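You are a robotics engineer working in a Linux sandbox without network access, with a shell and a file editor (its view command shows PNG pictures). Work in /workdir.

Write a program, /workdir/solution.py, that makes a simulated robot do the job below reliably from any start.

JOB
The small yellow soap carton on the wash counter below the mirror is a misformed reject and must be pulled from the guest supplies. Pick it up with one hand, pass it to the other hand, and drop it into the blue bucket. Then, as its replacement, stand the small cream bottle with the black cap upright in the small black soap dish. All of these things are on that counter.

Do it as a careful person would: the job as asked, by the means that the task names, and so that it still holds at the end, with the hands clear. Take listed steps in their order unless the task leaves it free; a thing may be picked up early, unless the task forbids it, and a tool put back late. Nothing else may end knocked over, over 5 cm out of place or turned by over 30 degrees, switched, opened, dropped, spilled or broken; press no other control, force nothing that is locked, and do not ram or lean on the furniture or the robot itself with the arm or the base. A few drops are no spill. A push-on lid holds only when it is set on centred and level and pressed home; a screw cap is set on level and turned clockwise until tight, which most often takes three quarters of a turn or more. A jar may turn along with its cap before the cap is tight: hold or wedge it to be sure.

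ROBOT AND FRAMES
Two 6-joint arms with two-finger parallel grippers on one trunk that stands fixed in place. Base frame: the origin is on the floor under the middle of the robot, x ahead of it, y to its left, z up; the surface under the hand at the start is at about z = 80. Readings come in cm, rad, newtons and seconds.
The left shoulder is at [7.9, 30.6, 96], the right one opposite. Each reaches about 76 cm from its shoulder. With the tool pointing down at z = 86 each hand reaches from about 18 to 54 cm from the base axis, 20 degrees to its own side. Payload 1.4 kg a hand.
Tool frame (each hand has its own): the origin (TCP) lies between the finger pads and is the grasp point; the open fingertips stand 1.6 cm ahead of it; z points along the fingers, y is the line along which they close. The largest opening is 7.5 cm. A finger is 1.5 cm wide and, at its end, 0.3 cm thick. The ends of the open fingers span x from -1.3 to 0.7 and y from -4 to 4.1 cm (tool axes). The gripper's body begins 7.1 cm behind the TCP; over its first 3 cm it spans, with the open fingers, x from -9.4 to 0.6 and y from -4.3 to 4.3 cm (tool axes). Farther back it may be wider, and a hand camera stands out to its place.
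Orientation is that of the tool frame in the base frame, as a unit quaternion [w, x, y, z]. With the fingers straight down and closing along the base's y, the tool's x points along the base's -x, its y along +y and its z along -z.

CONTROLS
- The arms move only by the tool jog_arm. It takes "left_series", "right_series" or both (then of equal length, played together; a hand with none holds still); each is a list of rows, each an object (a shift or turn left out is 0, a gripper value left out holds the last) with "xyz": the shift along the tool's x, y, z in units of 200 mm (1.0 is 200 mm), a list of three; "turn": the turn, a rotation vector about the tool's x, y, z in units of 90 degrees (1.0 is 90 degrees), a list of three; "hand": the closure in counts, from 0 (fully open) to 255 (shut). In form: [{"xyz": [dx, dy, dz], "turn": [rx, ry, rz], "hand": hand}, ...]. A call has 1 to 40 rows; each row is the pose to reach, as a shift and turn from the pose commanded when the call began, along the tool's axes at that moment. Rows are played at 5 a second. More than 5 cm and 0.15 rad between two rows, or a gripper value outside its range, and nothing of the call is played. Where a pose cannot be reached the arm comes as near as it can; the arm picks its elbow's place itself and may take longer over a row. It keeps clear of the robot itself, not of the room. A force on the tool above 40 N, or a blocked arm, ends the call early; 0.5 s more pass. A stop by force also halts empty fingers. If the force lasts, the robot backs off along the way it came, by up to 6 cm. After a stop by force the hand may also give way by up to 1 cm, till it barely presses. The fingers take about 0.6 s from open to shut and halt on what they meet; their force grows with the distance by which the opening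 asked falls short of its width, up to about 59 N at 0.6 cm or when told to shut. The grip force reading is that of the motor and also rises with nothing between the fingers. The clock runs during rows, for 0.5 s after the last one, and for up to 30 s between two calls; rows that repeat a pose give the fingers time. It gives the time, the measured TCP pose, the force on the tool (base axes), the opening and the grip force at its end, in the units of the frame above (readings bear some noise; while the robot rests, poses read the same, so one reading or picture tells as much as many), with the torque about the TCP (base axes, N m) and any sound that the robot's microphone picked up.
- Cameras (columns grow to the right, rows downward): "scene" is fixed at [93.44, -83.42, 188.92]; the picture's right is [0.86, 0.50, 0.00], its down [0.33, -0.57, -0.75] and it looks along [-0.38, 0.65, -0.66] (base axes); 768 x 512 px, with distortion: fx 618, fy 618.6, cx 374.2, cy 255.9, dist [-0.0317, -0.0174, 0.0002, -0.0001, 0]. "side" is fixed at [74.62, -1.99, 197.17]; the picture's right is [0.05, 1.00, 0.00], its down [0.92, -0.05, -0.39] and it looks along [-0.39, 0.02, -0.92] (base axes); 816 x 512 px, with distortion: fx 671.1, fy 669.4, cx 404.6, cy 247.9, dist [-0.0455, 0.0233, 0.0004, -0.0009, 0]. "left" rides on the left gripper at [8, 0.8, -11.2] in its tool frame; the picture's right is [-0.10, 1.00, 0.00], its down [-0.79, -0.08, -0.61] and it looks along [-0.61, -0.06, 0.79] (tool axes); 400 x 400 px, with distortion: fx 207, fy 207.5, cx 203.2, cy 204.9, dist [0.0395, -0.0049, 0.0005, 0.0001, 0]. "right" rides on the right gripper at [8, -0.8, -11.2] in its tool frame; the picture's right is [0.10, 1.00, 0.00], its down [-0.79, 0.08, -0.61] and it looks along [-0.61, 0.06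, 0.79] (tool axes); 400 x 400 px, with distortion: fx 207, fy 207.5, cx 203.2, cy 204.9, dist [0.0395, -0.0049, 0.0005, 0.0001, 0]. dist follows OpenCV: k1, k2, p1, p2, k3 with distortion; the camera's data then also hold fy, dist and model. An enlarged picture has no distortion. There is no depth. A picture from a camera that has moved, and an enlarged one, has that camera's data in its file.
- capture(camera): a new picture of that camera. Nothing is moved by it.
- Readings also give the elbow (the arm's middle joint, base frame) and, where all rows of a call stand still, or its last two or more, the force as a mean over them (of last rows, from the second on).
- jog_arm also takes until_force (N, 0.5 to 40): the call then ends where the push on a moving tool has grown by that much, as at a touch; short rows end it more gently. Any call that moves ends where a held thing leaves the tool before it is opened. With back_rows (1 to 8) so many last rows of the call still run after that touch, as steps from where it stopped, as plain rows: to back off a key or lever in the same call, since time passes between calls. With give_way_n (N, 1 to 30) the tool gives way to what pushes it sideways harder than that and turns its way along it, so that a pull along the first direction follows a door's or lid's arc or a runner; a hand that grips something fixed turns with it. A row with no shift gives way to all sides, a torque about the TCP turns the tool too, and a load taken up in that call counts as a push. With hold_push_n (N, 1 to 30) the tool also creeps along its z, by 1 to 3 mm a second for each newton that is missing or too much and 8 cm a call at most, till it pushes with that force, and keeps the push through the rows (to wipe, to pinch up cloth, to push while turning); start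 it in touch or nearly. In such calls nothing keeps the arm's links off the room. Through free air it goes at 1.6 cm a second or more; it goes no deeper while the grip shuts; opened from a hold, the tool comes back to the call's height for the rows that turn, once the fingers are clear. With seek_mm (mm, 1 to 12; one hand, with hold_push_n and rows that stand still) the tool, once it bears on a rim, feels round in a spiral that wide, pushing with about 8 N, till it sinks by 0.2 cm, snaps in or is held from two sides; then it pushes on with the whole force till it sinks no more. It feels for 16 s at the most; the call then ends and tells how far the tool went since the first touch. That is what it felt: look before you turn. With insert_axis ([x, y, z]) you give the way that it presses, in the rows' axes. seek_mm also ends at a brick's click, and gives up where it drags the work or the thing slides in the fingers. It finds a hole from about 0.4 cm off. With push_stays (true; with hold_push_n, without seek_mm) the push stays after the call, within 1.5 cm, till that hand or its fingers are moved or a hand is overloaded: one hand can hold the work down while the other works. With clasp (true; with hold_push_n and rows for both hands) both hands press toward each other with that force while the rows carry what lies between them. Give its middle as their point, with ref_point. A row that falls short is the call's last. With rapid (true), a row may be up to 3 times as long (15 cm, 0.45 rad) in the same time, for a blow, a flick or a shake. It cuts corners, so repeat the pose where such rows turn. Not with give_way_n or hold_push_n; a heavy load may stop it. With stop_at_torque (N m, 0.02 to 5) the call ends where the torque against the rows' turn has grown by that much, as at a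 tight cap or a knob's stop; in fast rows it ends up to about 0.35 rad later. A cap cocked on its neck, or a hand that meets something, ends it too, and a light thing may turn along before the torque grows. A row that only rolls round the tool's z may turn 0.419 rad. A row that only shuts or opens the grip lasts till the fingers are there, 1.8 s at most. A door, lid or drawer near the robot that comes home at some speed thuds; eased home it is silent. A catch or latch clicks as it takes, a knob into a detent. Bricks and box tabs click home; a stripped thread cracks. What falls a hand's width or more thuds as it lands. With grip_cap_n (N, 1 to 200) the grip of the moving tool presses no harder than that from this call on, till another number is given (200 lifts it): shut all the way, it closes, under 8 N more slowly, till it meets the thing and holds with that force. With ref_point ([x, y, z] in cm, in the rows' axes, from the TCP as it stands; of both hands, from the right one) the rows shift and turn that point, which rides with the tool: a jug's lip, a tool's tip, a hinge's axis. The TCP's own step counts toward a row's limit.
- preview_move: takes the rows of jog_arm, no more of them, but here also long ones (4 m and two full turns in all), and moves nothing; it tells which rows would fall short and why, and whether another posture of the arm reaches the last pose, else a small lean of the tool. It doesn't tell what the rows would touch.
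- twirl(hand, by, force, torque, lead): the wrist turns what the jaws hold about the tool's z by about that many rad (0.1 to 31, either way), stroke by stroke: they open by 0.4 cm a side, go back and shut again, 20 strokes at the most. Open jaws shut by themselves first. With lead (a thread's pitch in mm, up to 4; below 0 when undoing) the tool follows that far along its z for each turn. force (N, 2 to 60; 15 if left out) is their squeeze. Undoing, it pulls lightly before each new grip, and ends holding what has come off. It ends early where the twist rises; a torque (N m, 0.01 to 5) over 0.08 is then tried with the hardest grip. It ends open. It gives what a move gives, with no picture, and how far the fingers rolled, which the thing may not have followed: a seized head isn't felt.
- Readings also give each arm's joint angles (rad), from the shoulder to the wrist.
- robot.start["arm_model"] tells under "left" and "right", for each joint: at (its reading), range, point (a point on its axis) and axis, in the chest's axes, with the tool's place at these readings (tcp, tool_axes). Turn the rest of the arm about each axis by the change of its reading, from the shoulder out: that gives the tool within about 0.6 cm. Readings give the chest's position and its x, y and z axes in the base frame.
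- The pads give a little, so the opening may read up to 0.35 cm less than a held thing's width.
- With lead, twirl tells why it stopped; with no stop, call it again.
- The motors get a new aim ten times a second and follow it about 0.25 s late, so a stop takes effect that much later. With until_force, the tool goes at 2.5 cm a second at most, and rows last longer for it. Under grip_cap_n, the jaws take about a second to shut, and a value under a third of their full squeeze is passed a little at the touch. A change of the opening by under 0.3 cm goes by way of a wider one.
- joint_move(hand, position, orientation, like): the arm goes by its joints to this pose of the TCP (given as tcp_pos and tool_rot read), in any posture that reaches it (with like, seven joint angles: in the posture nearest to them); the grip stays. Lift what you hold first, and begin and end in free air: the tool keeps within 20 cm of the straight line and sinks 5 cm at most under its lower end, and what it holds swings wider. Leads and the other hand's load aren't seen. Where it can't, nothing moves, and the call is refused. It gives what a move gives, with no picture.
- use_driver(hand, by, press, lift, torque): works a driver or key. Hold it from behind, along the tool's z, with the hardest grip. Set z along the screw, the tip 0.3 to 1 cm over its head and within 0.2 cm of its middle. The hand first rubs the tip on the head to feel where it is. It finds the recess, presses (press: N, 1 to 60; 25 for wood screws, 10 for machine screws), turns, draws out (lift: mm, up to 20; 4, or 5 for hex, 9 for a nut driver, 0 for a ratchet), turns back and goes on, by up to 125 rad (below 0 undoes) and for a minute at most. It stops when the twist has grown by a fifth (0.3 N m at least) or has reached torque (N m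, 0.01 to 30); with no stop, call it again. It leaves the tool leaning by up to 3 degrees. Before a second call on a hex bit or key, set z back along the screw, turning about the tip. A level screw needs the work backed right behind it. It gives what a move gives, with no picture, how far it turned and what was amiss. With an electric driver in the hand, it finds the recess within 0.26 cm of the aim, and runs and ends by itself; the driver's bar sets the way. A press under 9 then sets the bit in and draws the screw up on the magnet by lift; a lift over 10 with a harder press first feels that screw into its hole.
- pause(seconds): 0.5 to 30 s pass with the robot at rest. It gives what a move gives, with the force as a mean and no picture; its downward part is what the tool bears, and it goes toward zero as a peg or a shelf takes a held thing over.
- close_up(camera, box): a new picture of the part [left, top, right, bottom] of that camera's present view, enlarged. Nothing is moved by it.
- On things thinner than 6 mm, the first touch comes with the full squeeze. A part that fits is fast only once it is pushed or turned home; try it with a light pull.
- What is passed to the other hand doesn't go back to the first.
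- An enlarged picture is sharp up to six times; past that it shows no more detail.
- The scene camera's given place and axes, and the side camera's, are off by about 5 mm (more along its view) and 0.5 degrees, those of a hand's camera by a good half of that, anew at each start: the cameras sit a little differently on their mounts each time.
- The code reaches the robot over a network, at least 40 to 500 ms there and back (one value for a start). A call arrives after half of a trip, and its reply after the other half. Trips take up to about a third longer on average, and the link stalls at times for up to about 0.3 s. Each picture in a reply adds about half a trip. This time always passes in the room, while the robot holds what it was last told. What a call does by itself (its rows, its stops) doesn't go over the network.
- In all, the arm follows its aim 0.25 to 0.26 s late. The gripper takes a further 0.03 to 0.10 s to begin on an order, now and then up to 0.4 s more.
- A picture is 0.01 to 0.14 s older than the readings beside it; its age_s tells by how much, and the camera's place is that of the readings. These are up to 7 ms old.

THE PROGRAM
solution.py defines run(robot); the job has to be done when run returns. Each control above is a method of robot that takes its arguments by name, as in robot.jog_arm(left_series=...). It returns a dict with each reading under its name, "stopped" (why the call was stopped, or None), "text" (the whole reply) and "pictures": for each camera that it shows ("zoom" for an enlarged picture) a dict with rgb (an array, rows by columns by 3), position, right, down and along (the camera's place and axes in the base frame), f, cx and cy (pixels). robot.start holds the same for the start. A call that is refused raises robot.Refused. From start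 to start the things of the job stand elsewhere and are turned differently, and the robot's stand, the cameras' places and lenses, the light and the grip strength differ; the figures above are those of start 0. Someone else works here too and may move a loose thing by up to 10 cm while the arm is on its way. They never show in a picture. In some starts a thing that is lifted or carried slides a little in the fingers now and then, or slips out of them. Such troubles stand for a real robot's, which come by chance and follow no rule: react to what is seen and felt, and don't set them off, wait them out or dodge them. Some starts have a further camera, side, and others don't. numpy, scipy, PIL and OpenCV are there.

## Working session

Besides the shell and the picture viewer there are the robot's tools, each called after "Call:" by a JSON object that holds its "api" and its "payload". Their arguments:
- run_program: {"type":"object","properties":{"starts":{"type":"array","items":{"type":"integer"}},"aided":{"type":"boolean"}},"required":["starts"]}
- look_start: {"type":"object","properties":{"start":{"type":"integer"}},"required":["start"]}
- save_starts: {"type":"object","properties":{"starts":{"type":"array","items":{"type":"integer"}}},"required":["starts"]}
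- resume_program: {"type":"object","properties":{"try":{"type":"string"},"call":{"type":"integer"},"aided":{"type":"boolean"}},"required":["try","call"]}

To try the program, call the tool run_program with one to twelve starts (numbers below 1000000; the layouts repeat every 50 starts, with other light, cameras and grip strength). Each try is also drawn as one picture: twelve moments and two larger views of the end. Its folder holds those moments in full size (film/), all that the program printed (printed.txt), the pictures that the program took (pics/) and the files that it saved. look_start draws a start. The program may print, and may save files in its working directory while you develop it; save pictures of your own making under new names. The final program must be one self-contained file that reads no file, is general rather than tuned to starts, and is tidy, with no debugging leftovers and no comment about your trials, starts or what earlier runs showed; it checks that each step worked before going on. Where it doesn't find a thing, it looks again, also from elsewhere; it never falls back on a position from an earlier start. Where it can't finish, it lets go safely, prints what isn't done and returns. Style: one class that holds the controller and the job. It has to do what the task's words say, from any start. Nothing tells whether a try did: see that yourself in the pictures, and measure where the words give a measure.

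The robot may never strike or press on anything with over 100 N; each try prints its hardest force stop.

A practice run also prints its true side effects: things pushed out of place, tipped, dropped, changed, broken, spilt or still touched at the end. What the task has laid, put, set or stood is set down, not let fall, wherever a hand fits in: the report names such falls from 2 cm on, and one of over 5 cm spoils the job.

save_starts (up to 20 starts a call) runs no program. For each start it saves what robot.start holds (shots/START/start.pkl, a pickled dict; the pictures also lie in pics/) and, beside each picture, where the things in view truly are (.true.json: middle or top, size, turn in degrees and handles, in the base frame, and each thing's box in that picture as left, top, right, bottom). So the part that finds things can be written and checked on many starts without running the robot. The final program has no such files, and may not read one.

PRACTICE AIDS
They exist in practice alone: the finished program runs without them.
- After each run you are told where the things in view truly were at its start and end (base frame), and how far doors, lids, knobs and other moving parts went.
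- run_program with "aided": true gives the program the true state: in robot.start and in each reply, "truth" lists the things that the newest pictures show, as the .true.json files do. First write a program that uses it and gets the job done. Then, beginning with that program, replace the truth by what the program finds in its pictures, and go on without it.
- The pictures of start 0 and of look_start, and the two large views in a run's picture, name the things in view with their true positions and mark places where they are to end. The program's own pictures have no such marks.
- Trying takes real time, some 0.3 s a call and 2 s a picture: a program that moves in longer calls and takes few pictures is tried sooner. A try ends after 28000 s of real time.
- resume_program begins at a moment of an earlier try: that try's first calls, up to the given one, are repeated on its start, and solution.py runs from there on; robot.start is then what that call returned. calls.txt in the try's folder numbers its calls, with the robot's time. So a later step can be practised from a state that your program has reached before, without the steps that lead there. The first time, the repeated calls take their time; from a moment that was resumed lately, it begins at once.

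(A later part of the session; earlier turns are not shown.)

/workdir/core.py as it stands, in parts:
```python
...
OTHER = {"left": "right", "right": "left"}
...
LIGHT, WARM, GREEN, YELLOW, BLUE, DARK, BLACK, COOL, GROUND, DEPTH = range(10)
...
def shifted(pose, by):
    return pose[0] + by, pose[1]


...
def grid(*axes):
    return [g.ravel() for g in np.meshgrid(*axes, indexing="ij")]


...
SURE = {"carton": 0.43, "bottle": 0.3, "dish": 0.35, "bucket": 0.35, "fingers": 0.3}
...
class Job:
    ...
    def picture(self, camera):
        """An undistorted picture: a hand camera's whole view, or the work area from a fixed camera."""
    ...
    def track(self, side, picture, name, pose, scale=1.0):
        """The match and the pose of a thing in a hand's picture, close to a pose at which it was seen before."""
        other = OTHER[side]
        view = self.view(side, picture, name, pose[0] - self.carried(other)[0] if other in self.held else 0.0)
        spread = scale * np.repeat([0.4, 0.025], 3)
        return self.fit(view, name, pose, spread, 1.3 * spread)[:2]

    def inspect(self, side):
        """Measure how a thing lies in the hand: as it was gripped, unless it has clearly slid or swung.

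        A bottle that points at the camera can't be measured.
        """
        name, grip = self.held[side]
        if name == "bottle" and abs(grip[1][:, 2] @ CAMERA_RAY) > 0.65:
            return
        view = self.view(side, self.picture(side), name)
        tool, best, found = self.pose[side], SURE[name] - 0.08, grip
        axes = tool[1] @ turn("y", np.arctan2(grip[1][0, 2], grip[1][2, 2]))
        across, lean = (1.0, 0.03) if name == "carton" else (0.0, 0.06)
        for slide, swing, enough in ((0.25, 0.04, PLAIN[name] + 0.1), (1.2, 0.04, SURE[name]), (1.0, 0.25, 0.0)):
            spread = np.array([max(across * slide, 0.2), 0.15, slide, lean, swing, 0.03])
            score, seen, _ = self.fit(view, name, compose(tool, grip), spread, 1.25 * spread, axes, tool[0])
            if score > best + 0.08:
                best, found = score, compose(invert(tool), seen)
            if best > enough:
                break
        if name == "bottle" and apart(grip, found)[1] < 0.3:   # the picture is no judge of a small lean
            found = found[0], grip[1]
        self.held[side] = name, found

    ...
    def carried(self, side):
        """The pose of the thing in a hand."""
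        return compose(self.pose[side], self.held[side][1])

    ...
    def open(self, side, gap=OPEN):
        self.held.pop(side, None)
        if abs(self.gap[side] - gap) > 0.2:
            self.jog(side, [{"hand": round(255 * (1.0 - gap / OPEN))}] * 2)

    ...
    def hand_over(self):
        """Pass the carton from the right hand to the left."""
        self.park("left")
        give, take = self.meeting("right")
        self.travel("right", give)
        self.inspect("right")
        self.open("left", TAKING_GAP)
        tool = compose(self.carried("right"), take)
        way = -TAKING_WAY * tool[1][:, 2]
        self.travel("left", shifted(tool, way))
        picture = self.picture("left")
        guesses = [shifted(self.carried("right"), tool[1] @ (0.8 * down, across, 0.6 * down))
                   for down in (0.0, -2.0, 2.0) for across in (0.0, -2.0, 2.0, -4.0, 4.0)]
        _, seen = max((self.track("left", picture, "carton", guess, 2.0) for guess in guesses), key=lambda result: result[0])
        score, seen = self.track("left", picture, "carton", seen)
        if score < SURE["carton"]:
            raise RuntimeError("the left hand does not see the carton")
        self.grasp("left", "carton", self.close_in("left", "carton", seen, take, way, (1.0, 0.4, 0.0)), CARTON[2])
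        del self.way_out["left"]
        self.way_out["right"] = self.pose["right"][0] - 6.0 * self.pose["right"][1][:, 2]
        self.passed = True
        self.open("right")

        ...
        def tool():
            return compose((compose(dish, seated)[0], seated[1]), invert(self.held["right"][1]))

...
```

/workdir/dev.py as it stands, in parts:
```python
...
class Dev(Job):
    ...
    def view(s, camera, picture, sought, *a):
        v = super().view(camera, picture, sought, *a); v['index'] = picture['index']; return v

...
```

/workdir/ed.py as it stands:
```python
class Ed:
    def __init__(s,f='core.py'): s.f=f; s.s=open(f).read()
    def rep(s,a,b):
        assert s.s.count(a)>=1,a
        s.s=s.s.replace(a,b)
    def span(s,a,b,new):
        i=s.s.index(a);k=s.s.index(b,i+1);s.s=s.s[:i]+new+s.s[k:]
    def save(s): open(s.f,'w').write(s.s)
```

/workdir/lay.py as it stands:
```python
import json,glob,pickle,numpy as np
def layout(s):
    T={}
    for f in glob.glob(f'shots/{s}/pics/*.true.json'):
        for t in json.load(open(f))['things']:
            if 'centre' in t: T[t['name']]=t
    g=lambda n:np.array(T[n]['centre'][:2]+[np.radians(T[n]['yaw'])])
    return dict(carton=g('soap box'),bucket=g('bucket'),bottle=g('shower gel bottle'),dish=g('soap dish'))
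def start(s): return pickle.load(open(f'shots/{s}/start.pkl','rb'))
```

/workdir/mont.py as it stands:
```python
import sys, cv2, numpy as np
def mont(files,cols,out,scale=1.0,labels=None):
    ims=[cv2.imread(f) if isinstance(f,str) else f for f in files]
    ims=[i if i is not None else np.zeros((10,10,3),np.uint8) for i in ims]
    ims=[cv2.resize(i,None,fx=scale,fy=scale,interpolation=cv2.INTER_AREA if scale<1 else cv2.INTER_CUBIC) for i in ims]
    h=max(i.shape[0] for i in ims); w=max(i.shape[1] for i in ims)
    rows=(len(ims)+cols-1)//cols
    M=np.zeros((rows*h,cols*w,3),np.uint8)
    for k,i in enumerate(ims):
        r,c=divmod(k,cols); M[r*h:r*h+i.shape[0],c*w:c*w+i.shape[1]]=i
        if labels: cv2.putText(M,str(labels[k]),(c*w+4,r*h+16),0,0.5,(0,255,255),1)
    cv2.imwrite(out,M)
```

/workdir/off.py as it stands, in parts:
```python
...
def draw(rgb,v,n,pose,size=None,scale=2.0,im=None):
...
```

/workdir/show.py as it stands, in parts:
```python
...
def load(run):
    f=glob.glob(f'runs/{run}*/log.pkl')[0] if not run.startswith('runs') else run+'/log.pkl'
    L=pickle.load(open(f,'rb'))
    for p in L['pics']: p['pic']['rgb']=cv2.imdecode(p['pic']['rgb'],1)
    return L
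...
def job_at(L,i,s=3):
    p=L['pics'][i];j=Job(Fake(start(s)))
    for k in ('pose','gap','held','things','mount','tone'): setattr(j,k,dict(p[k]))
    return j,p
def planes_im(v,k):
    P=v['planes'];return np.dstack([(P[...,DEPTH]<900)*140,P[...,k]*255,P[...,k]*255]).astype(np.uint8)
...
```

View /workdir/v/m1.png

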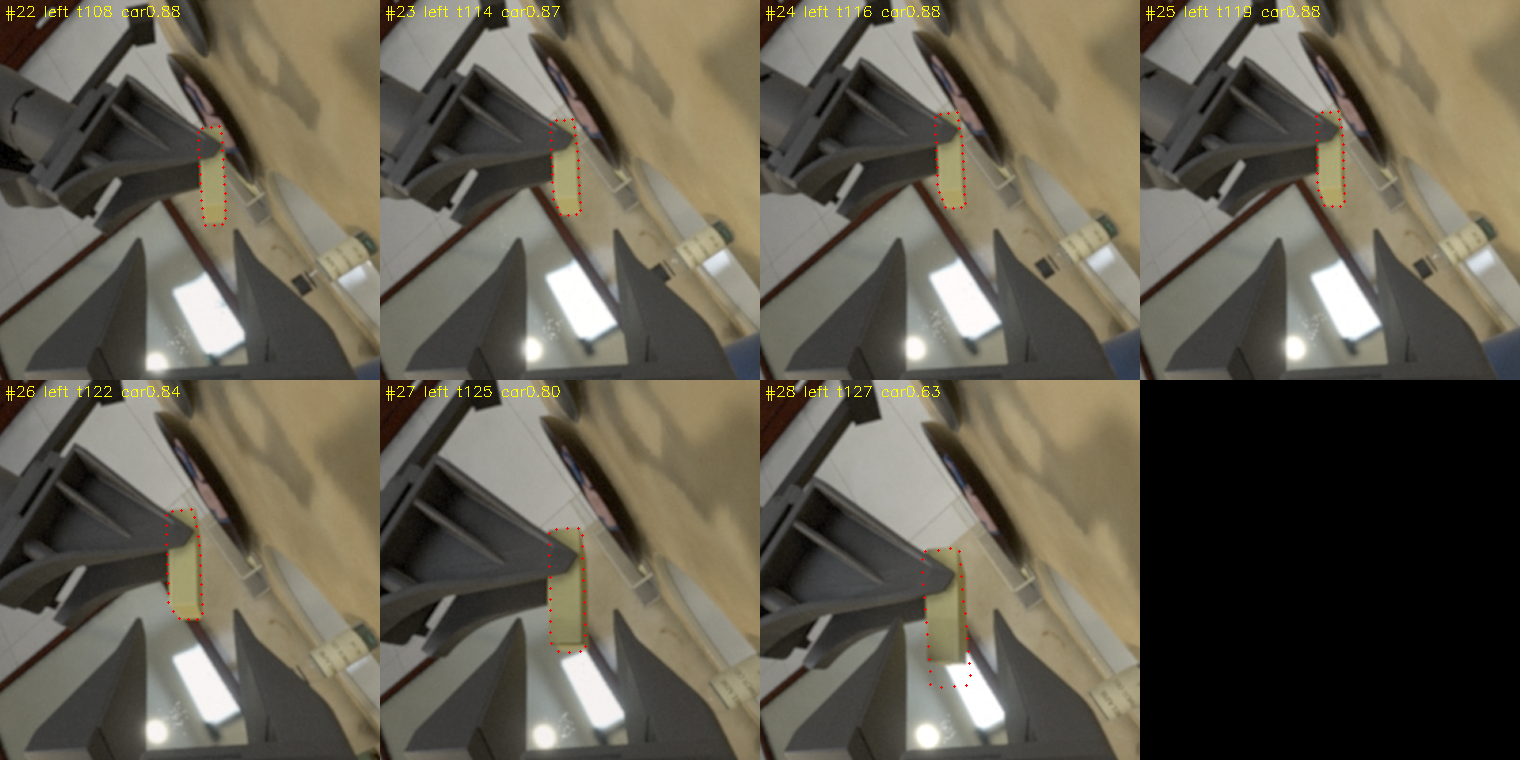

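```bash
cd /workdir && export OMP_NUM_THREADS=1 OPENBLAS_NUM_THREADS=1 MALLOC_TRIM_THRESHOLD_=1000000000 MALLOC_MMAP_THRESHOLD_=1000000000; cat off.py | head -30; cat > t_y3.py <<'E'
"""for all hand-over pictures: logged fit vs best fit of a wide search; stores the best as reference"""
from show import *
import os
from multiprocessing import Pool
def one(run):
    L=load('runs/'+run);out=[]
    for i,p in enumerate(L['pics']):
        if p['cam']!='left' or 'right' not in p['held'] or 'left' in p['held']: continue
        F=[f for f in L['fits'] if f['index']==i and f['name']=='carton']
        if not F: continue
        f=F[-1];j,p=job_at(L,i);j.lost=set(p.get('lost',()))
        R=j.pose['left'][1]
        res=[j.track('left',p['pic'],'carton',shifted(f['pose'],R@np.array([0,0,e])),1.5) for e in (-1.5,0,1.5,3)]
        r=max(res,key=lambda r:r[0]);r2=j.track('left',p['pic'],'carton',r[1])
        out.append((i,f['score'],r2[0],(r2[1][0]-f['pose'][0])@R))
    return run,out
if __name__=='__main__':
    runs=sorted(r for r in os.listdir('runs') if any(r.startswith(a) for a in sys.argv[1].split(',')))
    with Pool(2) as pool:
        for run,out in pool.imap(one,runs):
            print(run,' | '.join(f'#{i} {a:.2f}>{b:.2f} {d[0]:.1f},{d[2]:.1f}' for i,a,b,d in out))
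E
time python t_y3.py 015,019,022
```

```text
import importlib, core, pickle, time, sys
from core import *
from lay import layout, start
from mont import mont
np.set_printoptions(precision=2,suppress=True,linewidth=200)
def bright(rgb,g=0.7): return (255*(rgb[:,:,::-1]/255.)**g).astype(np.uint8).copy()
class Fake:
    def __init__(s,st): s.start=st
def undist(p):
    K=np.array([[p['f'],0,p['cx']],[0,p['fy'],p['cy']],[0,0,1]]);K2=K.copy();K2[1,1]=p['f']
    q=dict(p);q['rgb']=cv2.undistort(p['rgb'],K,p['dist'],None,K2);return q
def draw(rgb,v,n,pose,size=None,scale=2.0,im=None):
    if im is None: im=cv2.resize(bright(rgb),None,fx=scale,fy=scale,interpolation=cv2.INTER_CUBIC)
    for part in parts(v,n,pose[1]):
        at,_=outline(project(v,pose[0][None,None]+part[0]@pose[1].T),28,64)
        for u in (at[0,:,:2]+0.5)*scale-0.5: cv2.circle(im,(int(round(u[0])),int(round(u[1]))),1,(0,0,255),-1)
    if size is None: return im
    h=int(size*scale/2); c=np.clip(((project(v,pose[0])[:2]+0.5)*scale).astype(int),0,im.shape[1::-1])
    im=cv2.copyMakeBorder(im,h,h,h,h,0)
    return im[c[1]:c[1]+2*h,c[0]:c[0]+2*h]
NAMES={'carton':'soap box','bottle':'shower gel bottle','dish':'soap dish','bucket':'bucket'}
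def true_pose(truth,n):
    for t in truth or []:
        if t['name']==NAMES[n] and 'centre' in t: return np.array(t['centre'])+[0,0,0.15*(n=='bottle')+0.05*(n=='carton')],turn('z',np.radians(t['yaw']))
015_start0 #44 0.85>0.88 -0.2,0.4 | #45 0.82>0.87 -0.2,0.4 | #46 0.86>0.85 -0.0,0.1 | #47 0.86>0.87 -0.0,-0.0
015_start11 #18 0.90>0.93 -0.1,0.5 | #19 0.90>0.91 0.0,-0.1 | #20 0.91>0.88 -0.0,-0.1 | #21 0.88>0.88 0.0,0.0
015_start14 #24 0.79>0.87 0.5,-1.4 | #25 0.86>0.84 0.5,-1.5 | #26 0.81>0.86 0.1,-0.2 | #27 0.87>0.87 0.1,-0.2 | #28 0.84>0.86 0.1,-0.2 | #29 0.86>0.86 0.1,-0.1
015_start15 #18 0.85>0.87 -0.0,0.0 | #19 0.84>0.85 0.1,-0.1 | #20 0.86>0.90 -0.0,-0.1 | #21 0.85>0.85 -0.1,0.0
015_start2 #38 0.86>0.86 0.1,-0.1 | #39 0.83>0.86 -0.3,0.4 | #40 0.83>0.85 -0.2,0.2 | #41 0.83>0.89 -0.0,0.0
015_start7 #22 0.84>0.86 0.0,-0.0 | #23 0.85>0.83 -0.1,0.2 | #24 0.85>0.83 0.0,-0.0 | #25 0.84>0.80 0.1,-0.0 | #26 0.81>0.86 -0.2,0.4 | #27 0.82>0.77 0.1,0.0 | #28 0.80>0.80 0.0,-0.0
019_start50 #17 0.86>0.88 -0.8,1.8 | #18 0.82>0.81 -0.4,0.6 | #19 0.85>0.84 -0.4,0.7 | #20 0.83>0.84 -0.5,0.7 | #21 0.84>0.84 0.0,0.0
019_start52 #17 0.88>0.87 -0.0,0.2 | #18 0.66>0.62 0.0,-0.1 | #19 0.76>0.81 0.0,-0.0 | #20 0.82>0.83 0.0,-0.1 | #21 0.83>0.87 0.2,-0.2
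019_start56 #17 0.86>0.87 0.0,-0.2 | #18 0.85>0.88 -0.0,-0.0 | #19 0.86>0.87 -0.0,0.1 | #20 0.88>0.87 0.0,0.0 | #21 0.87>0.87 0.0,0.0 | #22 0.88>0.85 -0.0,0.0
019_start57 #17 0.90>0.89 0.0,-0.0 | #18 0.88>0.87 -0.0,0.1 | #19 0.86>0.88 -0.0,0.1 | #20 0.89>0.86 -0.0,0.0
019_start61 #17 0.85>0.84 0.1,-0.2 | #18 0.86>0.85 -0.1,0.3 | #19 0.77>0.84 -0.0,-0.0 | #20 0.77>0.78 -0.0,0.0 | #21 0.69>0.69 -0.1,0.1
019_start64 #18 0.85>0.87 0.2,-0.3 | #19 0.90>0.86 -0.0,0.0 | #20 0.86>0.85 -0.0,0.1 | #21 0.84>0.84 -0.0,0.0 | #22 0.86>0.86 -0.1,0.1 | #23 0.85>0.85 0.0,0.0 | #24 0.86>0.89 0.0,-0.0
019_start65 #26 0.82>0.82 0.1,-0.1 | #27 0.81>0.81 0.0,0.1 | #28 0.83>0.85 -0.0,0.1 | #29 0.86>0.86 -0.1,0.1
019_start69 #21 0.83>0.81 0.0,-0.1 | #22 0.77>0.79 0.0,-0.2 | #23 0.80>0.79 0.2,-0.5 | #24 0.78>0.76 0.0,0.0
022_start100 #13 0.86>0.62 -1.1,2.4 | #14 0.84>0.85 0.0,0.0 | #15 0.85>0.85 -0.0,0.0 | #16 0.89>0.86 -0.0,0.1
022_start114 #13 0.84>0.84 0.1,-0.1 | #14 0.88>0.82 0.0,0.0 | #15 0.84>0.85 -0.0,0.1 | #16 0.82>0.82 -0.0,0.1 | #17 0.85>0.85 -0.0,0.1 | #18 0.83>0.80 0.0,0.0
022_start53 #22 0.70>0.86 -0.6,2.5 | #23 0.64>0.88 0.2,2.8 | #24 0.62>0.87 0.2,3.4 | #25 0.54>0.88 0.2,3.5 | #26 0.43>0.87 0.1,3.7 | #27 0.53>0.87 -0.7,3.3 | #28 0.53>0.83 -0.9,3.3
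022_start55 #14 0.87>0.87 0.0,0.0 | #15 0.84>0.82 0.0,-0.0 | #16 0.83>0.89 -0.1,0.1 | #17 0.87>0.89 -0.2,0.2 | #18 0.84>0.87 -0.0,-0.0 | #19 0.90>0.91 -0.1,-0.0
022_start62 #15 0.80>0.82 -0.1,0.4 | #16 0.80>0.79 -0.1,0.2 | #17 0.65>0.59 -0.2,0.6 | #18 0.66>0.67 0.1,-0.1 | #19 0.70>0.73 0.1,-0.3 | #20 0.54>0.54 0.0,-0.0
022_start63 #13 0.83>0.86 -0.2,0.5 | #14 0.84>0.86 -0.2,0.5 | #15 0.83>0.86 -0.0,0.1 | #16 0.85>0.85 0.0,-0.0 | #17 0.85>0.86 -0.0,-0.0
022_start64 #15 0.87>0.83 -0.0,0.0 | #16 0.88>0.82 0.1,-0.2 | #17 0.89>0.80 0.1,0.0 | #18 0.82>0.83 -0.0,0.0 | #19 0.87>0.87 0.0,-0.1 | #20 0.88>0.85 0.0,-0.0
022_start68 #15 0.82>0.82 0.0,-0.0 | #16 0.79>0.80 0.0,-0.1 | #17 0.81>0.81 0.1,-0.1 | #18 0.81>0.78 0.1,-0.0 | #19 0.83>0.77 0.1,-0.1
real	0m32.654s
user	1m2.219s
sys	0m0.484s
```

```bash
cd /workdir && export OMP_NUM_THREADS=1 OPENBLAS_NUM_THREADS=1 MALLOC_TRIM_THRESHOLD_=1000000000 MALLOC_MMAP_THRESHOLD_=1000000000; cp core.py core_v5.py; cat > e1.py <<'E'
from ed import Ed
e=Ed(['core.py'])
e.rep('''        picture = self.picture("left")
        guesses = [shifted(self.carried("right"), tool[1] @ (0.8 * down, across, 0.6 * down))
                   for down in (0.0, -2.0, 2.0) for across in (0.0, -2.0, 2.0, -4.0, 4.0)]
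        _, seen = max((self.track("left", picture, "carton", guess, 2.0) for guess in guesses), key=lambda result: result[0])
        score, seen = self.track("left", picture, "carton", seen)
        if score < SURE["carton"]:
            raise RuntimeError("the left hand does not see the carton")
''','''        seen = self.offered("left", self.picture("left"))
''')
e.rep('''    def inspect(self, side):
''','''    def offered(self, side, picture):
        """The carton in the other hand as this hand's camera sees it: sought across the view first, then in depth."""
        def best(pose, shifts, scale):
            found = [self.track(side, picture, "carton", shifted(pose, shift), scale) for shift in shifts]
            return max(found, key=lambda result: result[0])

        read, lens = self.carried(OTHER[side]), self.lens(side, picture)
        across, down = grid((0.0, -2.0, 2.0, -4.0, 4.0), (0.0, -2.0, 2.0))
        _, seen = best(read, np.c_[across, down] @ lens["axes"].T[:2], 2.0)
        ray = (seen[0] - lens["position"]) / np.linalg.norm(seen[0] - lens["position"])
        _, seen = best((seen[0], read[1]), np.arange(-3.0, 4.6, 1.5)[:, None] * ray, 1.5)
        score, seen = best(seen, np.zeros((2, 3)), 1.0)
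        if score < SURE["carton"]:
            raise RuntimeError(f"the {side} hand does not see the carton")
        return seen

    def inspect(self, side):
''')
e.save()
E
python e1.py; cat > t_y4.py <<'E'
"""replay whole hand-over picture sequences with offered() + track, several seeds; compare with wide-search reference"""
from show import *
import os
from multiprocessing import Pool
def one(run):
    L=load('runs/'+run);P=L['pics']
    I=[i for i,p in enumerate(P) if p['cam']=='left' and 'right' in p['held'] and 'left' not in p['held'] and any(f['index']==i and f['name']=='carton' for f in L['fits'])]
    seqs=[]
    for i in I:
        if seqs and i==seqs[-1][-1]+1 and P[i]['t']-P[i-1]['t']<8: seqs[-1].append(i)
        else: seqs.append([i])
    out=[]
    for seq in seqs[-1:]:
        for seed in range(3):
            sc=[];ps=[]
            for k,i in enumerate(seq):
                j,p=job_at(L,i);j.rng=np.random.default_rng(seed*100+k)
                if k==0:
                    try: seen=j.offered('left',p['pic'])
                    except RuntimeError: sc.append(0);break
                    s=j.track('left',p['pic'],'carton',seen)[0]
                else: s,seen=j.track('left',p['pic'],'carton',seen)
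                sc.append(s);ps.append(seen[0])
            R=j.pose['left'][1]
            out.append(f'{sc[0]:.2f}/{min(sc):.2f}/{sc[-1]:.2f} d{((ps[-1]-ps[0])@R)[2]:+.1f}' if ps else 'none')
    return run,out
if __name__=='__main__':
    runs=sorted(r for r in os.listdir('runs') if any(r.startswith(a) for a in sys.argv[1].split(',')))
    with Pool(2) as pool:
        for run,out in pool.imap(one,runs): print(run,' | '.join(out))
E
time python t_y4.py 013,015,019,022
```

```text
Traceback (most recent call last):
  File "/workdir/e1.py", line 2, in <module>
    e=Ed(['core.py'])
  File "/workdir/ed.py", line 2, in __init__
    def __init__(s,f='core.py'): s.f=f; s.s=open(f).read()
                                            ~~~~^^^
TypeError: expected str, bytes or os.PathLike object, not list
multiprocessing.pool.RemoteTraceback: 
"""
Traceback (most recent call last):
  File "/workdir/t_y4.py", line 19, in one
    try: seen=j.offered('left',p['pic'])
              ^^^^^^^^^
AttributeError: 'Job' object has no attribute 'offered'
"""

The above exception was the direct cause of the following exception:

Traceback (most recent call last):
  File "/workdir/t_y4.py", line 30, in <module>
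    for run,out in pool.imap(one,runs): print(run,' | '.join(out))
                   ~~~~~~~~~^^^^^^^^^^
AttributeError: 'Job' object has no attribute 'offered'

real	0m1.216s
user	0m1.500s
sys	0m0.163s
```

```bash
cd /workdir && export OMP_NUM_THREADS=1 OPENBLAS_NUM_THREADS=1 MALLOC_TRIM_THRESHOLD_=1000000000 MALLOC_MMAP_THRESHOLD_=1000000000; sed -i "s/Ed(\['core.py'\])/Ed('core.py')/" e1.py && python e1.py && time python t_y4.py 013,015,019,022
```

```text
013_start0 0.86/0.78/0.78 d+0.2 | 0.86/0.72/0.72 d+0.5 | 0.88/0.71/0.71 d+0.3
013_start14 0.84/0.78/0.88 d-0.4 | 0.84/0.77/0.88 d-0.4 | 0.84/0.77/0.88 d-0.4
013_start16 0.89/0.85/0.85 d-0.2 | 0.90/0.85/0.85 d-0.2 | 0.90/0.85/0.88 d-0.4
013_start18 0.89/0.64/0.80 d-0.6 | 0.89/0.61/0.82 d-0.3 | 0.89/0.61/0.82 d-0.3
013_start3 0.89/0.81/0.81 d+0.0 | 0.89/0.80/0.80 d-0.2 | 0.88/0.82/0.82 d+0.2
013_start7 0.85/0.76/0.84 d+0.1 | 0.85/0.77/0.84 d+0.2 | 0.85/0.83/0.84 d+0.2
015_start0 0.86/0.83/0.86 d+0.0 | 0.87/0.83/0.86 d-0.0 | 0.86/0.83/0.86 d+0.0
015_start11 0.91/0.88/0.88 d-0.1 | 0.91/0.88/0.88 d-0.1 | 0.92/0.87/0.87 d-0.5
015_start14 0.87/0.82/0.86 d-0.4 | 0.87/0.82/0.86 d-0.4 | 0.86/0.82/0.85 d-0.4
015_start15 0.85/0.85/0.85 d+0.2 | 0.88/0.85/0.85 d+0.1 | 0.88/0.86/0.86 d+0.0
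015_start2 0.86/0.83/0.83 d+0.1 | 0.86/0.83/0.83 d+0.1 | 0.86/0.83/0.83 d+0.1
015_start7 0.86/0.79/0.81 d+0.2 | 0.84/0.75/0.81 d-0.6 | 0.84/0.75/0.81 d-0.6
019_start50 0.88/0.84/0.84 d-1.2 | 0.88/0.84/0.84 d-0.8 | 0.87/0.83/0.83 d-1.0
019_start52 0.87/0.62/0.84 d-0.2 | 0.89/0.65/0.84 d-0.2 | 0.89/0.63/0.85 d-0.2
019_start56 0.86/0.85/0.88 d+0.3 | 0.86/0.85/0.87 d+0.3 | 0.86/0.85/0.87 d+0.3
019_start57 0.91/0.86/0.86 d+0.2 | 0.90/0.86/0.89 d+0.1 | 0.90/0.87/0.89 d+0.1
019_start61 0.85/0.71/0.71 d-0.5 | 0.84/0.70/0.70 d-0.6 | 0.86/0.68/0.68 d-0.7
019_start64 0.83/0.83/0.86 d-0.4 | 0.82/0.82/0.89 d-0.1 | 0.83/0.83/0.86 d-0.4
019_start65 0.81/0.81/0.84 d-0.4 | 0.82/0.81/0.86 d-0.4 | 0.82/0.81/0.84 d-0.4
019_start69 0.82/0.75/0.82 d-0.8 | 0.82/0.75/0.82 d-0.8 | 0.82/0.75/0.82 d-0.8
022_start100 0.86/0.84/0.89 d+0.0 | 0.86/0.83/0.89 d-0.0 | 0.86/0.84/0.88 d-0.0
022_start114 0.84/0.82/0.82 d+0.4 | 0.84/0.82/0.82 d+0.4 | 0.84/0.82/0.82 d+0.5
022_start53 0.88/0.77/0.85 d+0.3 | 0.86/0.77/0.86 d+0.3 | 0.89/0.82/0.86 d+1.0
022_start55 0.87/0.83/0.90 d+0.8 | 0.87/0.84/0.90 d+1.1 | 0.87/0.84/0.90 d+1.0
022_start62 0.80/0.54/0.54 d+0.1 | 0.82/0.55/0.55 d+0.8 | 0.82/0.54/0.54 d-0.0
022_start63 0.86/0.81/0.85 d-0.3 | 0.86/0.82/0.85 d-0.2 | 0.86/0.82/0.85 d-0.3
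022_start64 0.84/0.83/0.86 d-0.1 | 0.91/0.80/0.85 d-0.8 | 0.84/0.83/0.88 d-0.1
022_start68 0.82/0.79/0.85 d-0.3 | 0.82/0.79/0.83 d-0.3 | 0.82/0.79/0.85 d-0.4
real	1m48.553s
user	3m27.943s
sys	0m0.649s
```

```bash
cd /workdir && export OMP_NUM_THREADS=1 OPENBLAS_NUM_THREADS=1 MALLOC_TRIM_THRESHOLD_=1000000000 MALLOC_MMAP_THRESHOLD_=1000000000; cat > t_y.py <<'E'
from show import *
ims=[];lab=[]
for a in sys.argv[1:]:
  run,idx=a.split(':');L=load(run)
  for i in map(int,idx.split(',')):
    j,p=job_at(L,i);j.lost=set(p['lost']);f=[f for f in L['fits'] if f['index']==i][-1]
    v=j.view(p['cam'],p['pic'],'carton',f['pose'][0]-j.carried('right')[0])
    a=draw(p['pic']['rgb'],v,'carton',f['pose'],None,2.0)
    b=draw(p['pic']['rgb'],v,'carton',f['pose'],None,2.0,cv2.resize(planes_im(v,YELLOW),None,fx=2,fy=2))
    ims+= [a[100:500,250:550],b[100:500,250:550]];lab+=[f'{i} {f["score"]:.2f}','']
mont(ims,6,'v/m1.png',1,lab)
E
python t_y.py 022_start62:15,17,19,20 019_start52:18 019_start61:21
```

```text
(no output)
```

View /workdir/v/m1.png

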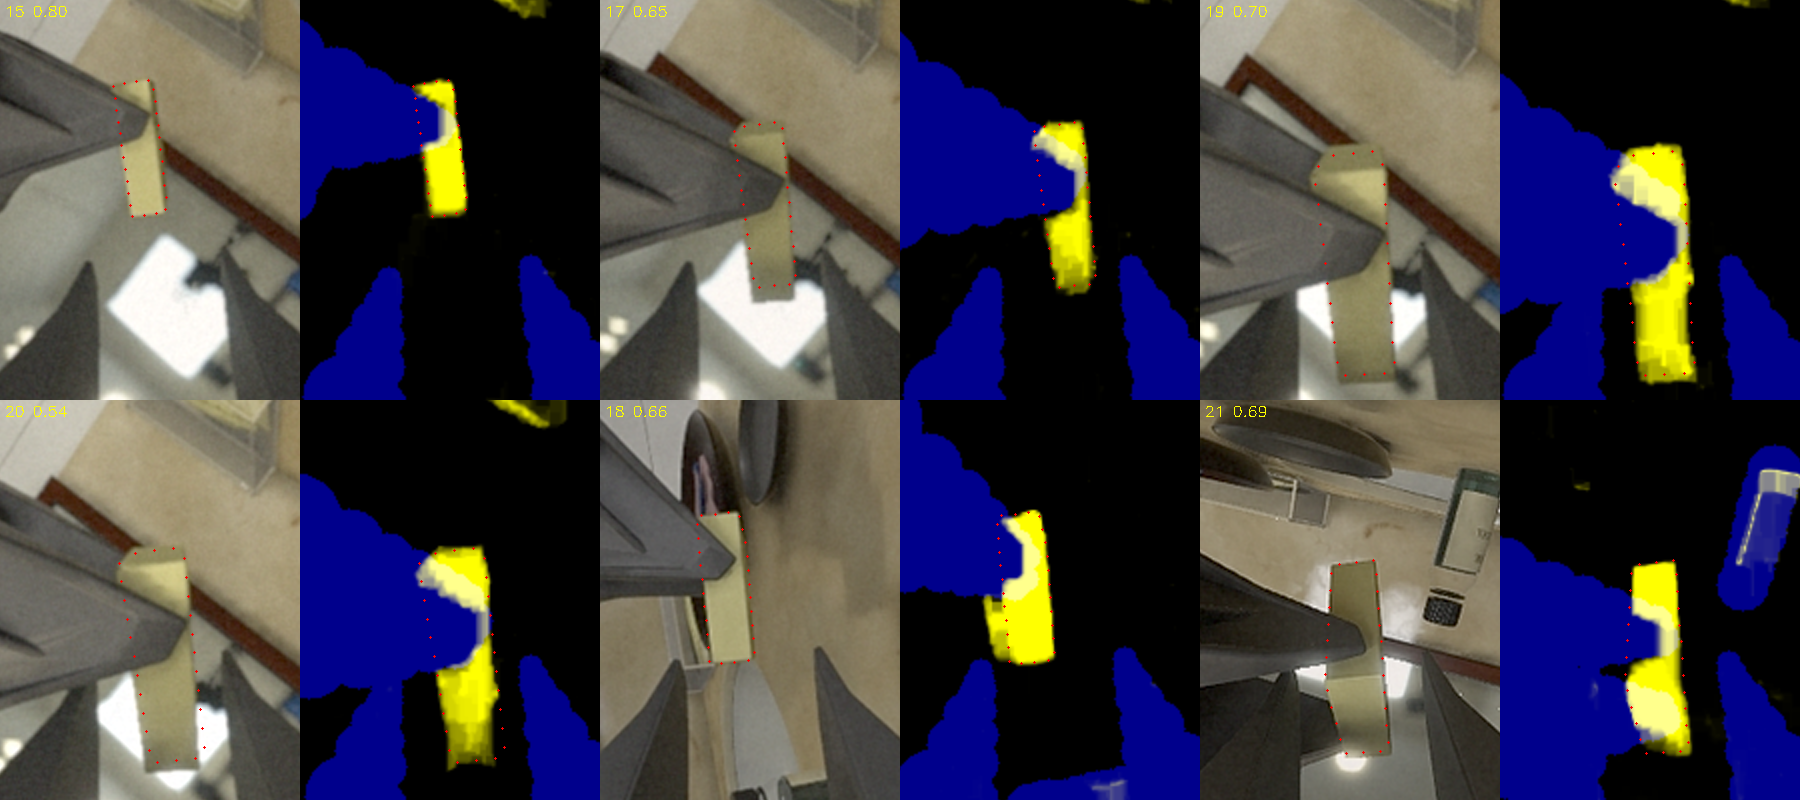

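```bash
cd /workdir && awk 'length>120 {print FNR": "length": "$0}' core.py; python - <<'E'
import ast,re
src=open('core.py').read();t=ast.parse(src)
names=[n.name for n in ast.walk(t) if isinstance(n,ast.FunctionDef)]+[x.id for n in t.body if isinstance(n,ast.Assign) for x in ast.walk(n.targets[0]) if isinstance(x,ast.Name)]
print([n for n in names if len(re.findall(r'\b'+n+r'\b',src))<2])
for f in ast.walk(t):
    if isinstance(f,ast.FunctionDef):
        st={n.id for n in ast.walk(f) if isinstance(n,ast.Name) and isinstance(n.ctx,ast.Store)}|{a.arg for a in f.args.args}
        ld={n.id for n in ast.walk(f) if isinstance(n,ast.Name) and isinstance(n.ctx,ast.Load)}
        if st-ld-{'_','self'}: print(f.name,st-ld-{'_'})
E
```

```text
154: 124:     return np.minimum(30.0 * np.minimum(q - LIMITS[:, 0], LIMITS[:, 1] - q).min(-1) - 1.2, 13.0 * bend * np.abs(bend) - 0.6)
215: 126:     return np.array([[x, sign * (y + t), z] for z, front, rear, thick in ((1.12, 0.47, -0.58, 0.3), (-1.98, 0.52, -3.23, 1.2))
271: 124:         at, normal = outline(project(view, poses[0][:, None] + corners @ back(poses[1])), *((48, 64) if fine else (20, 16)))
385: 125:         near = [[(s, other[0]) for s, _, other in found if apart(pose, other)[0] < 3.0 and vertical(pose) == vertical(other)]
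436: 126:         return {"camera": camera, "position": position, "f": picture["f"], "centre": np.array([picture["cx"], picture["cy"]]),
477: 130:                 cv2.circle(depth, at[i, :2].round().astype(int).tolist(), round(view["f"] * balls[i, 3] / at[i, 2]), at[i, 2], -1)
516: 132:             score, seen, level = self.fit(view, name, pose, [band, band, 0.4, 0.025, 0.04, spin], [3.0, 3.0, 0.5, 0.025, 0.06, 1.0],
519: 121:             score, seen, level = self.fit(view, name, pose, [1.5 * band, 1.5 * band, 0, 0, 0, spin], [9.0] * 6, rounds=6)
665: 128:         gaps = [outside(np.abs(middles - [2.0, 0.0, 88.0]) - [12.0, 40.0, 4.0]), 60.0 - middles[..., 1], 84.0 - middles[..., 0]]
691: 138:         ahead, sign, skew, pitch = grid([k for k in range(3) if k != up], (-1.0, 1.0), (-0.2, 0.0, 0.2), np.radians(np.arange(10, 56, 5)))
700: 127:         """Grips on the bottle's body, and how well each is liked; one that lies is best gripped so that it can be stood up."""
704: 125:             return (p - 0.5 * UP - 0.2 * turn("z", heading)[..., 0], tool_frame(heading, pitch)), -2.0 * np.abs(pitch - 0.75)
705: 123:         pitch, roll, skew, lean = grid(np.radians(np.arange(-48, 49, 4)), (0.0, np.pi), (-0.3, 0.0, 0.3), (-0.2, 0.0, 0.2))
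708: 129:         liking = 2.5 * np.exp(-np.square((pitch - np.where(roll, 0.56, 0.77)) / 0.12)) - 6.0 * np.abs(skew) - 12.0 * np.abs(lean)
723: 127:         return {name, "dish"} <= set(self.things) and np.linalg.norm((self.things[name][0] - self.things["dish"][0])[:2]) < 6.5
762: 133:             room = np.minimum(self.grip_room(side, name, tool, way_off(tool, stands)), slack(inverse(side, shifted(tool, 3.0 * UP))))
769: 134:             value = np.minimum(room, 3.5) + 6.0 * np.minimum(room, 0.8) + 0.3 * np.minimum(space, 15.0) + 2.0 * np.minimum(space, 5.0)
786: 127:         pad = np.array([[a, 0.0, b] for a, b in ((0.4, 1.5), (-0.6, 1.5), (0.4, 0.3), (-1.2, 0.3), (0.4, -0.9), (-1.6, -0.9))])
821: 143:         x, value = self.search(merit, [47.0, -24.0, 86.0, -0.3, 0.3, -2.0, 0.0], [60.0, 8.0, 124.0, 2.2, 2.0, 2.0, len(quality) - 0.01], 40000)
909: 147:                 return inverse(side, (p + t[:, None] * (target[0] - p) + bulge[..., :3] * [12, 12, 0], R @ exp(t[:, None] * log(R.T @ target[1]))))
920: 123:             cost = np.linalg.norm(np.diff(Q, axis=1), axis=-1).sum(-1) + np.square(np.maximum(margin - room, 0.0)).mean(-1)
936: 123:         """Bring a hand along a way to a grip in a thing's frame, looking again at each stage; returns the thing's pose."""
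1020: 136:             if shift < 2.5 and angle < 0.2 and self.grip_room(side, name, compose(self.things[name], grip), way) > min(1.5, room - 0.5):
1087: 128:                 return np.minimum(room, 5.5) - 0.3 * np.hypot(x[:, 0], x[:, 1]) - 0.1 * x[:, 2] - 3.0 * np.abs(tool[1][:, 2, 1])
1089: 129:             P, R = poses(self.search(merit, [-4.0, -4.0, 15.0, -1.2, 0.3, -0.5], [4.0, 4.0, 28.0, 0.6, 1.4, 0.5], 1000)[0][None])
1107: 123:         """Carry the bottle low until the dish is in full view; returns where that is seen, and the bottle's pose in it."""
1200: 131:         for done, what in ((self.passed, "pass the carton to the other hand"), (self.discarded, "drop the carton into the bucket"),
['__init__', 'GREEN']
```

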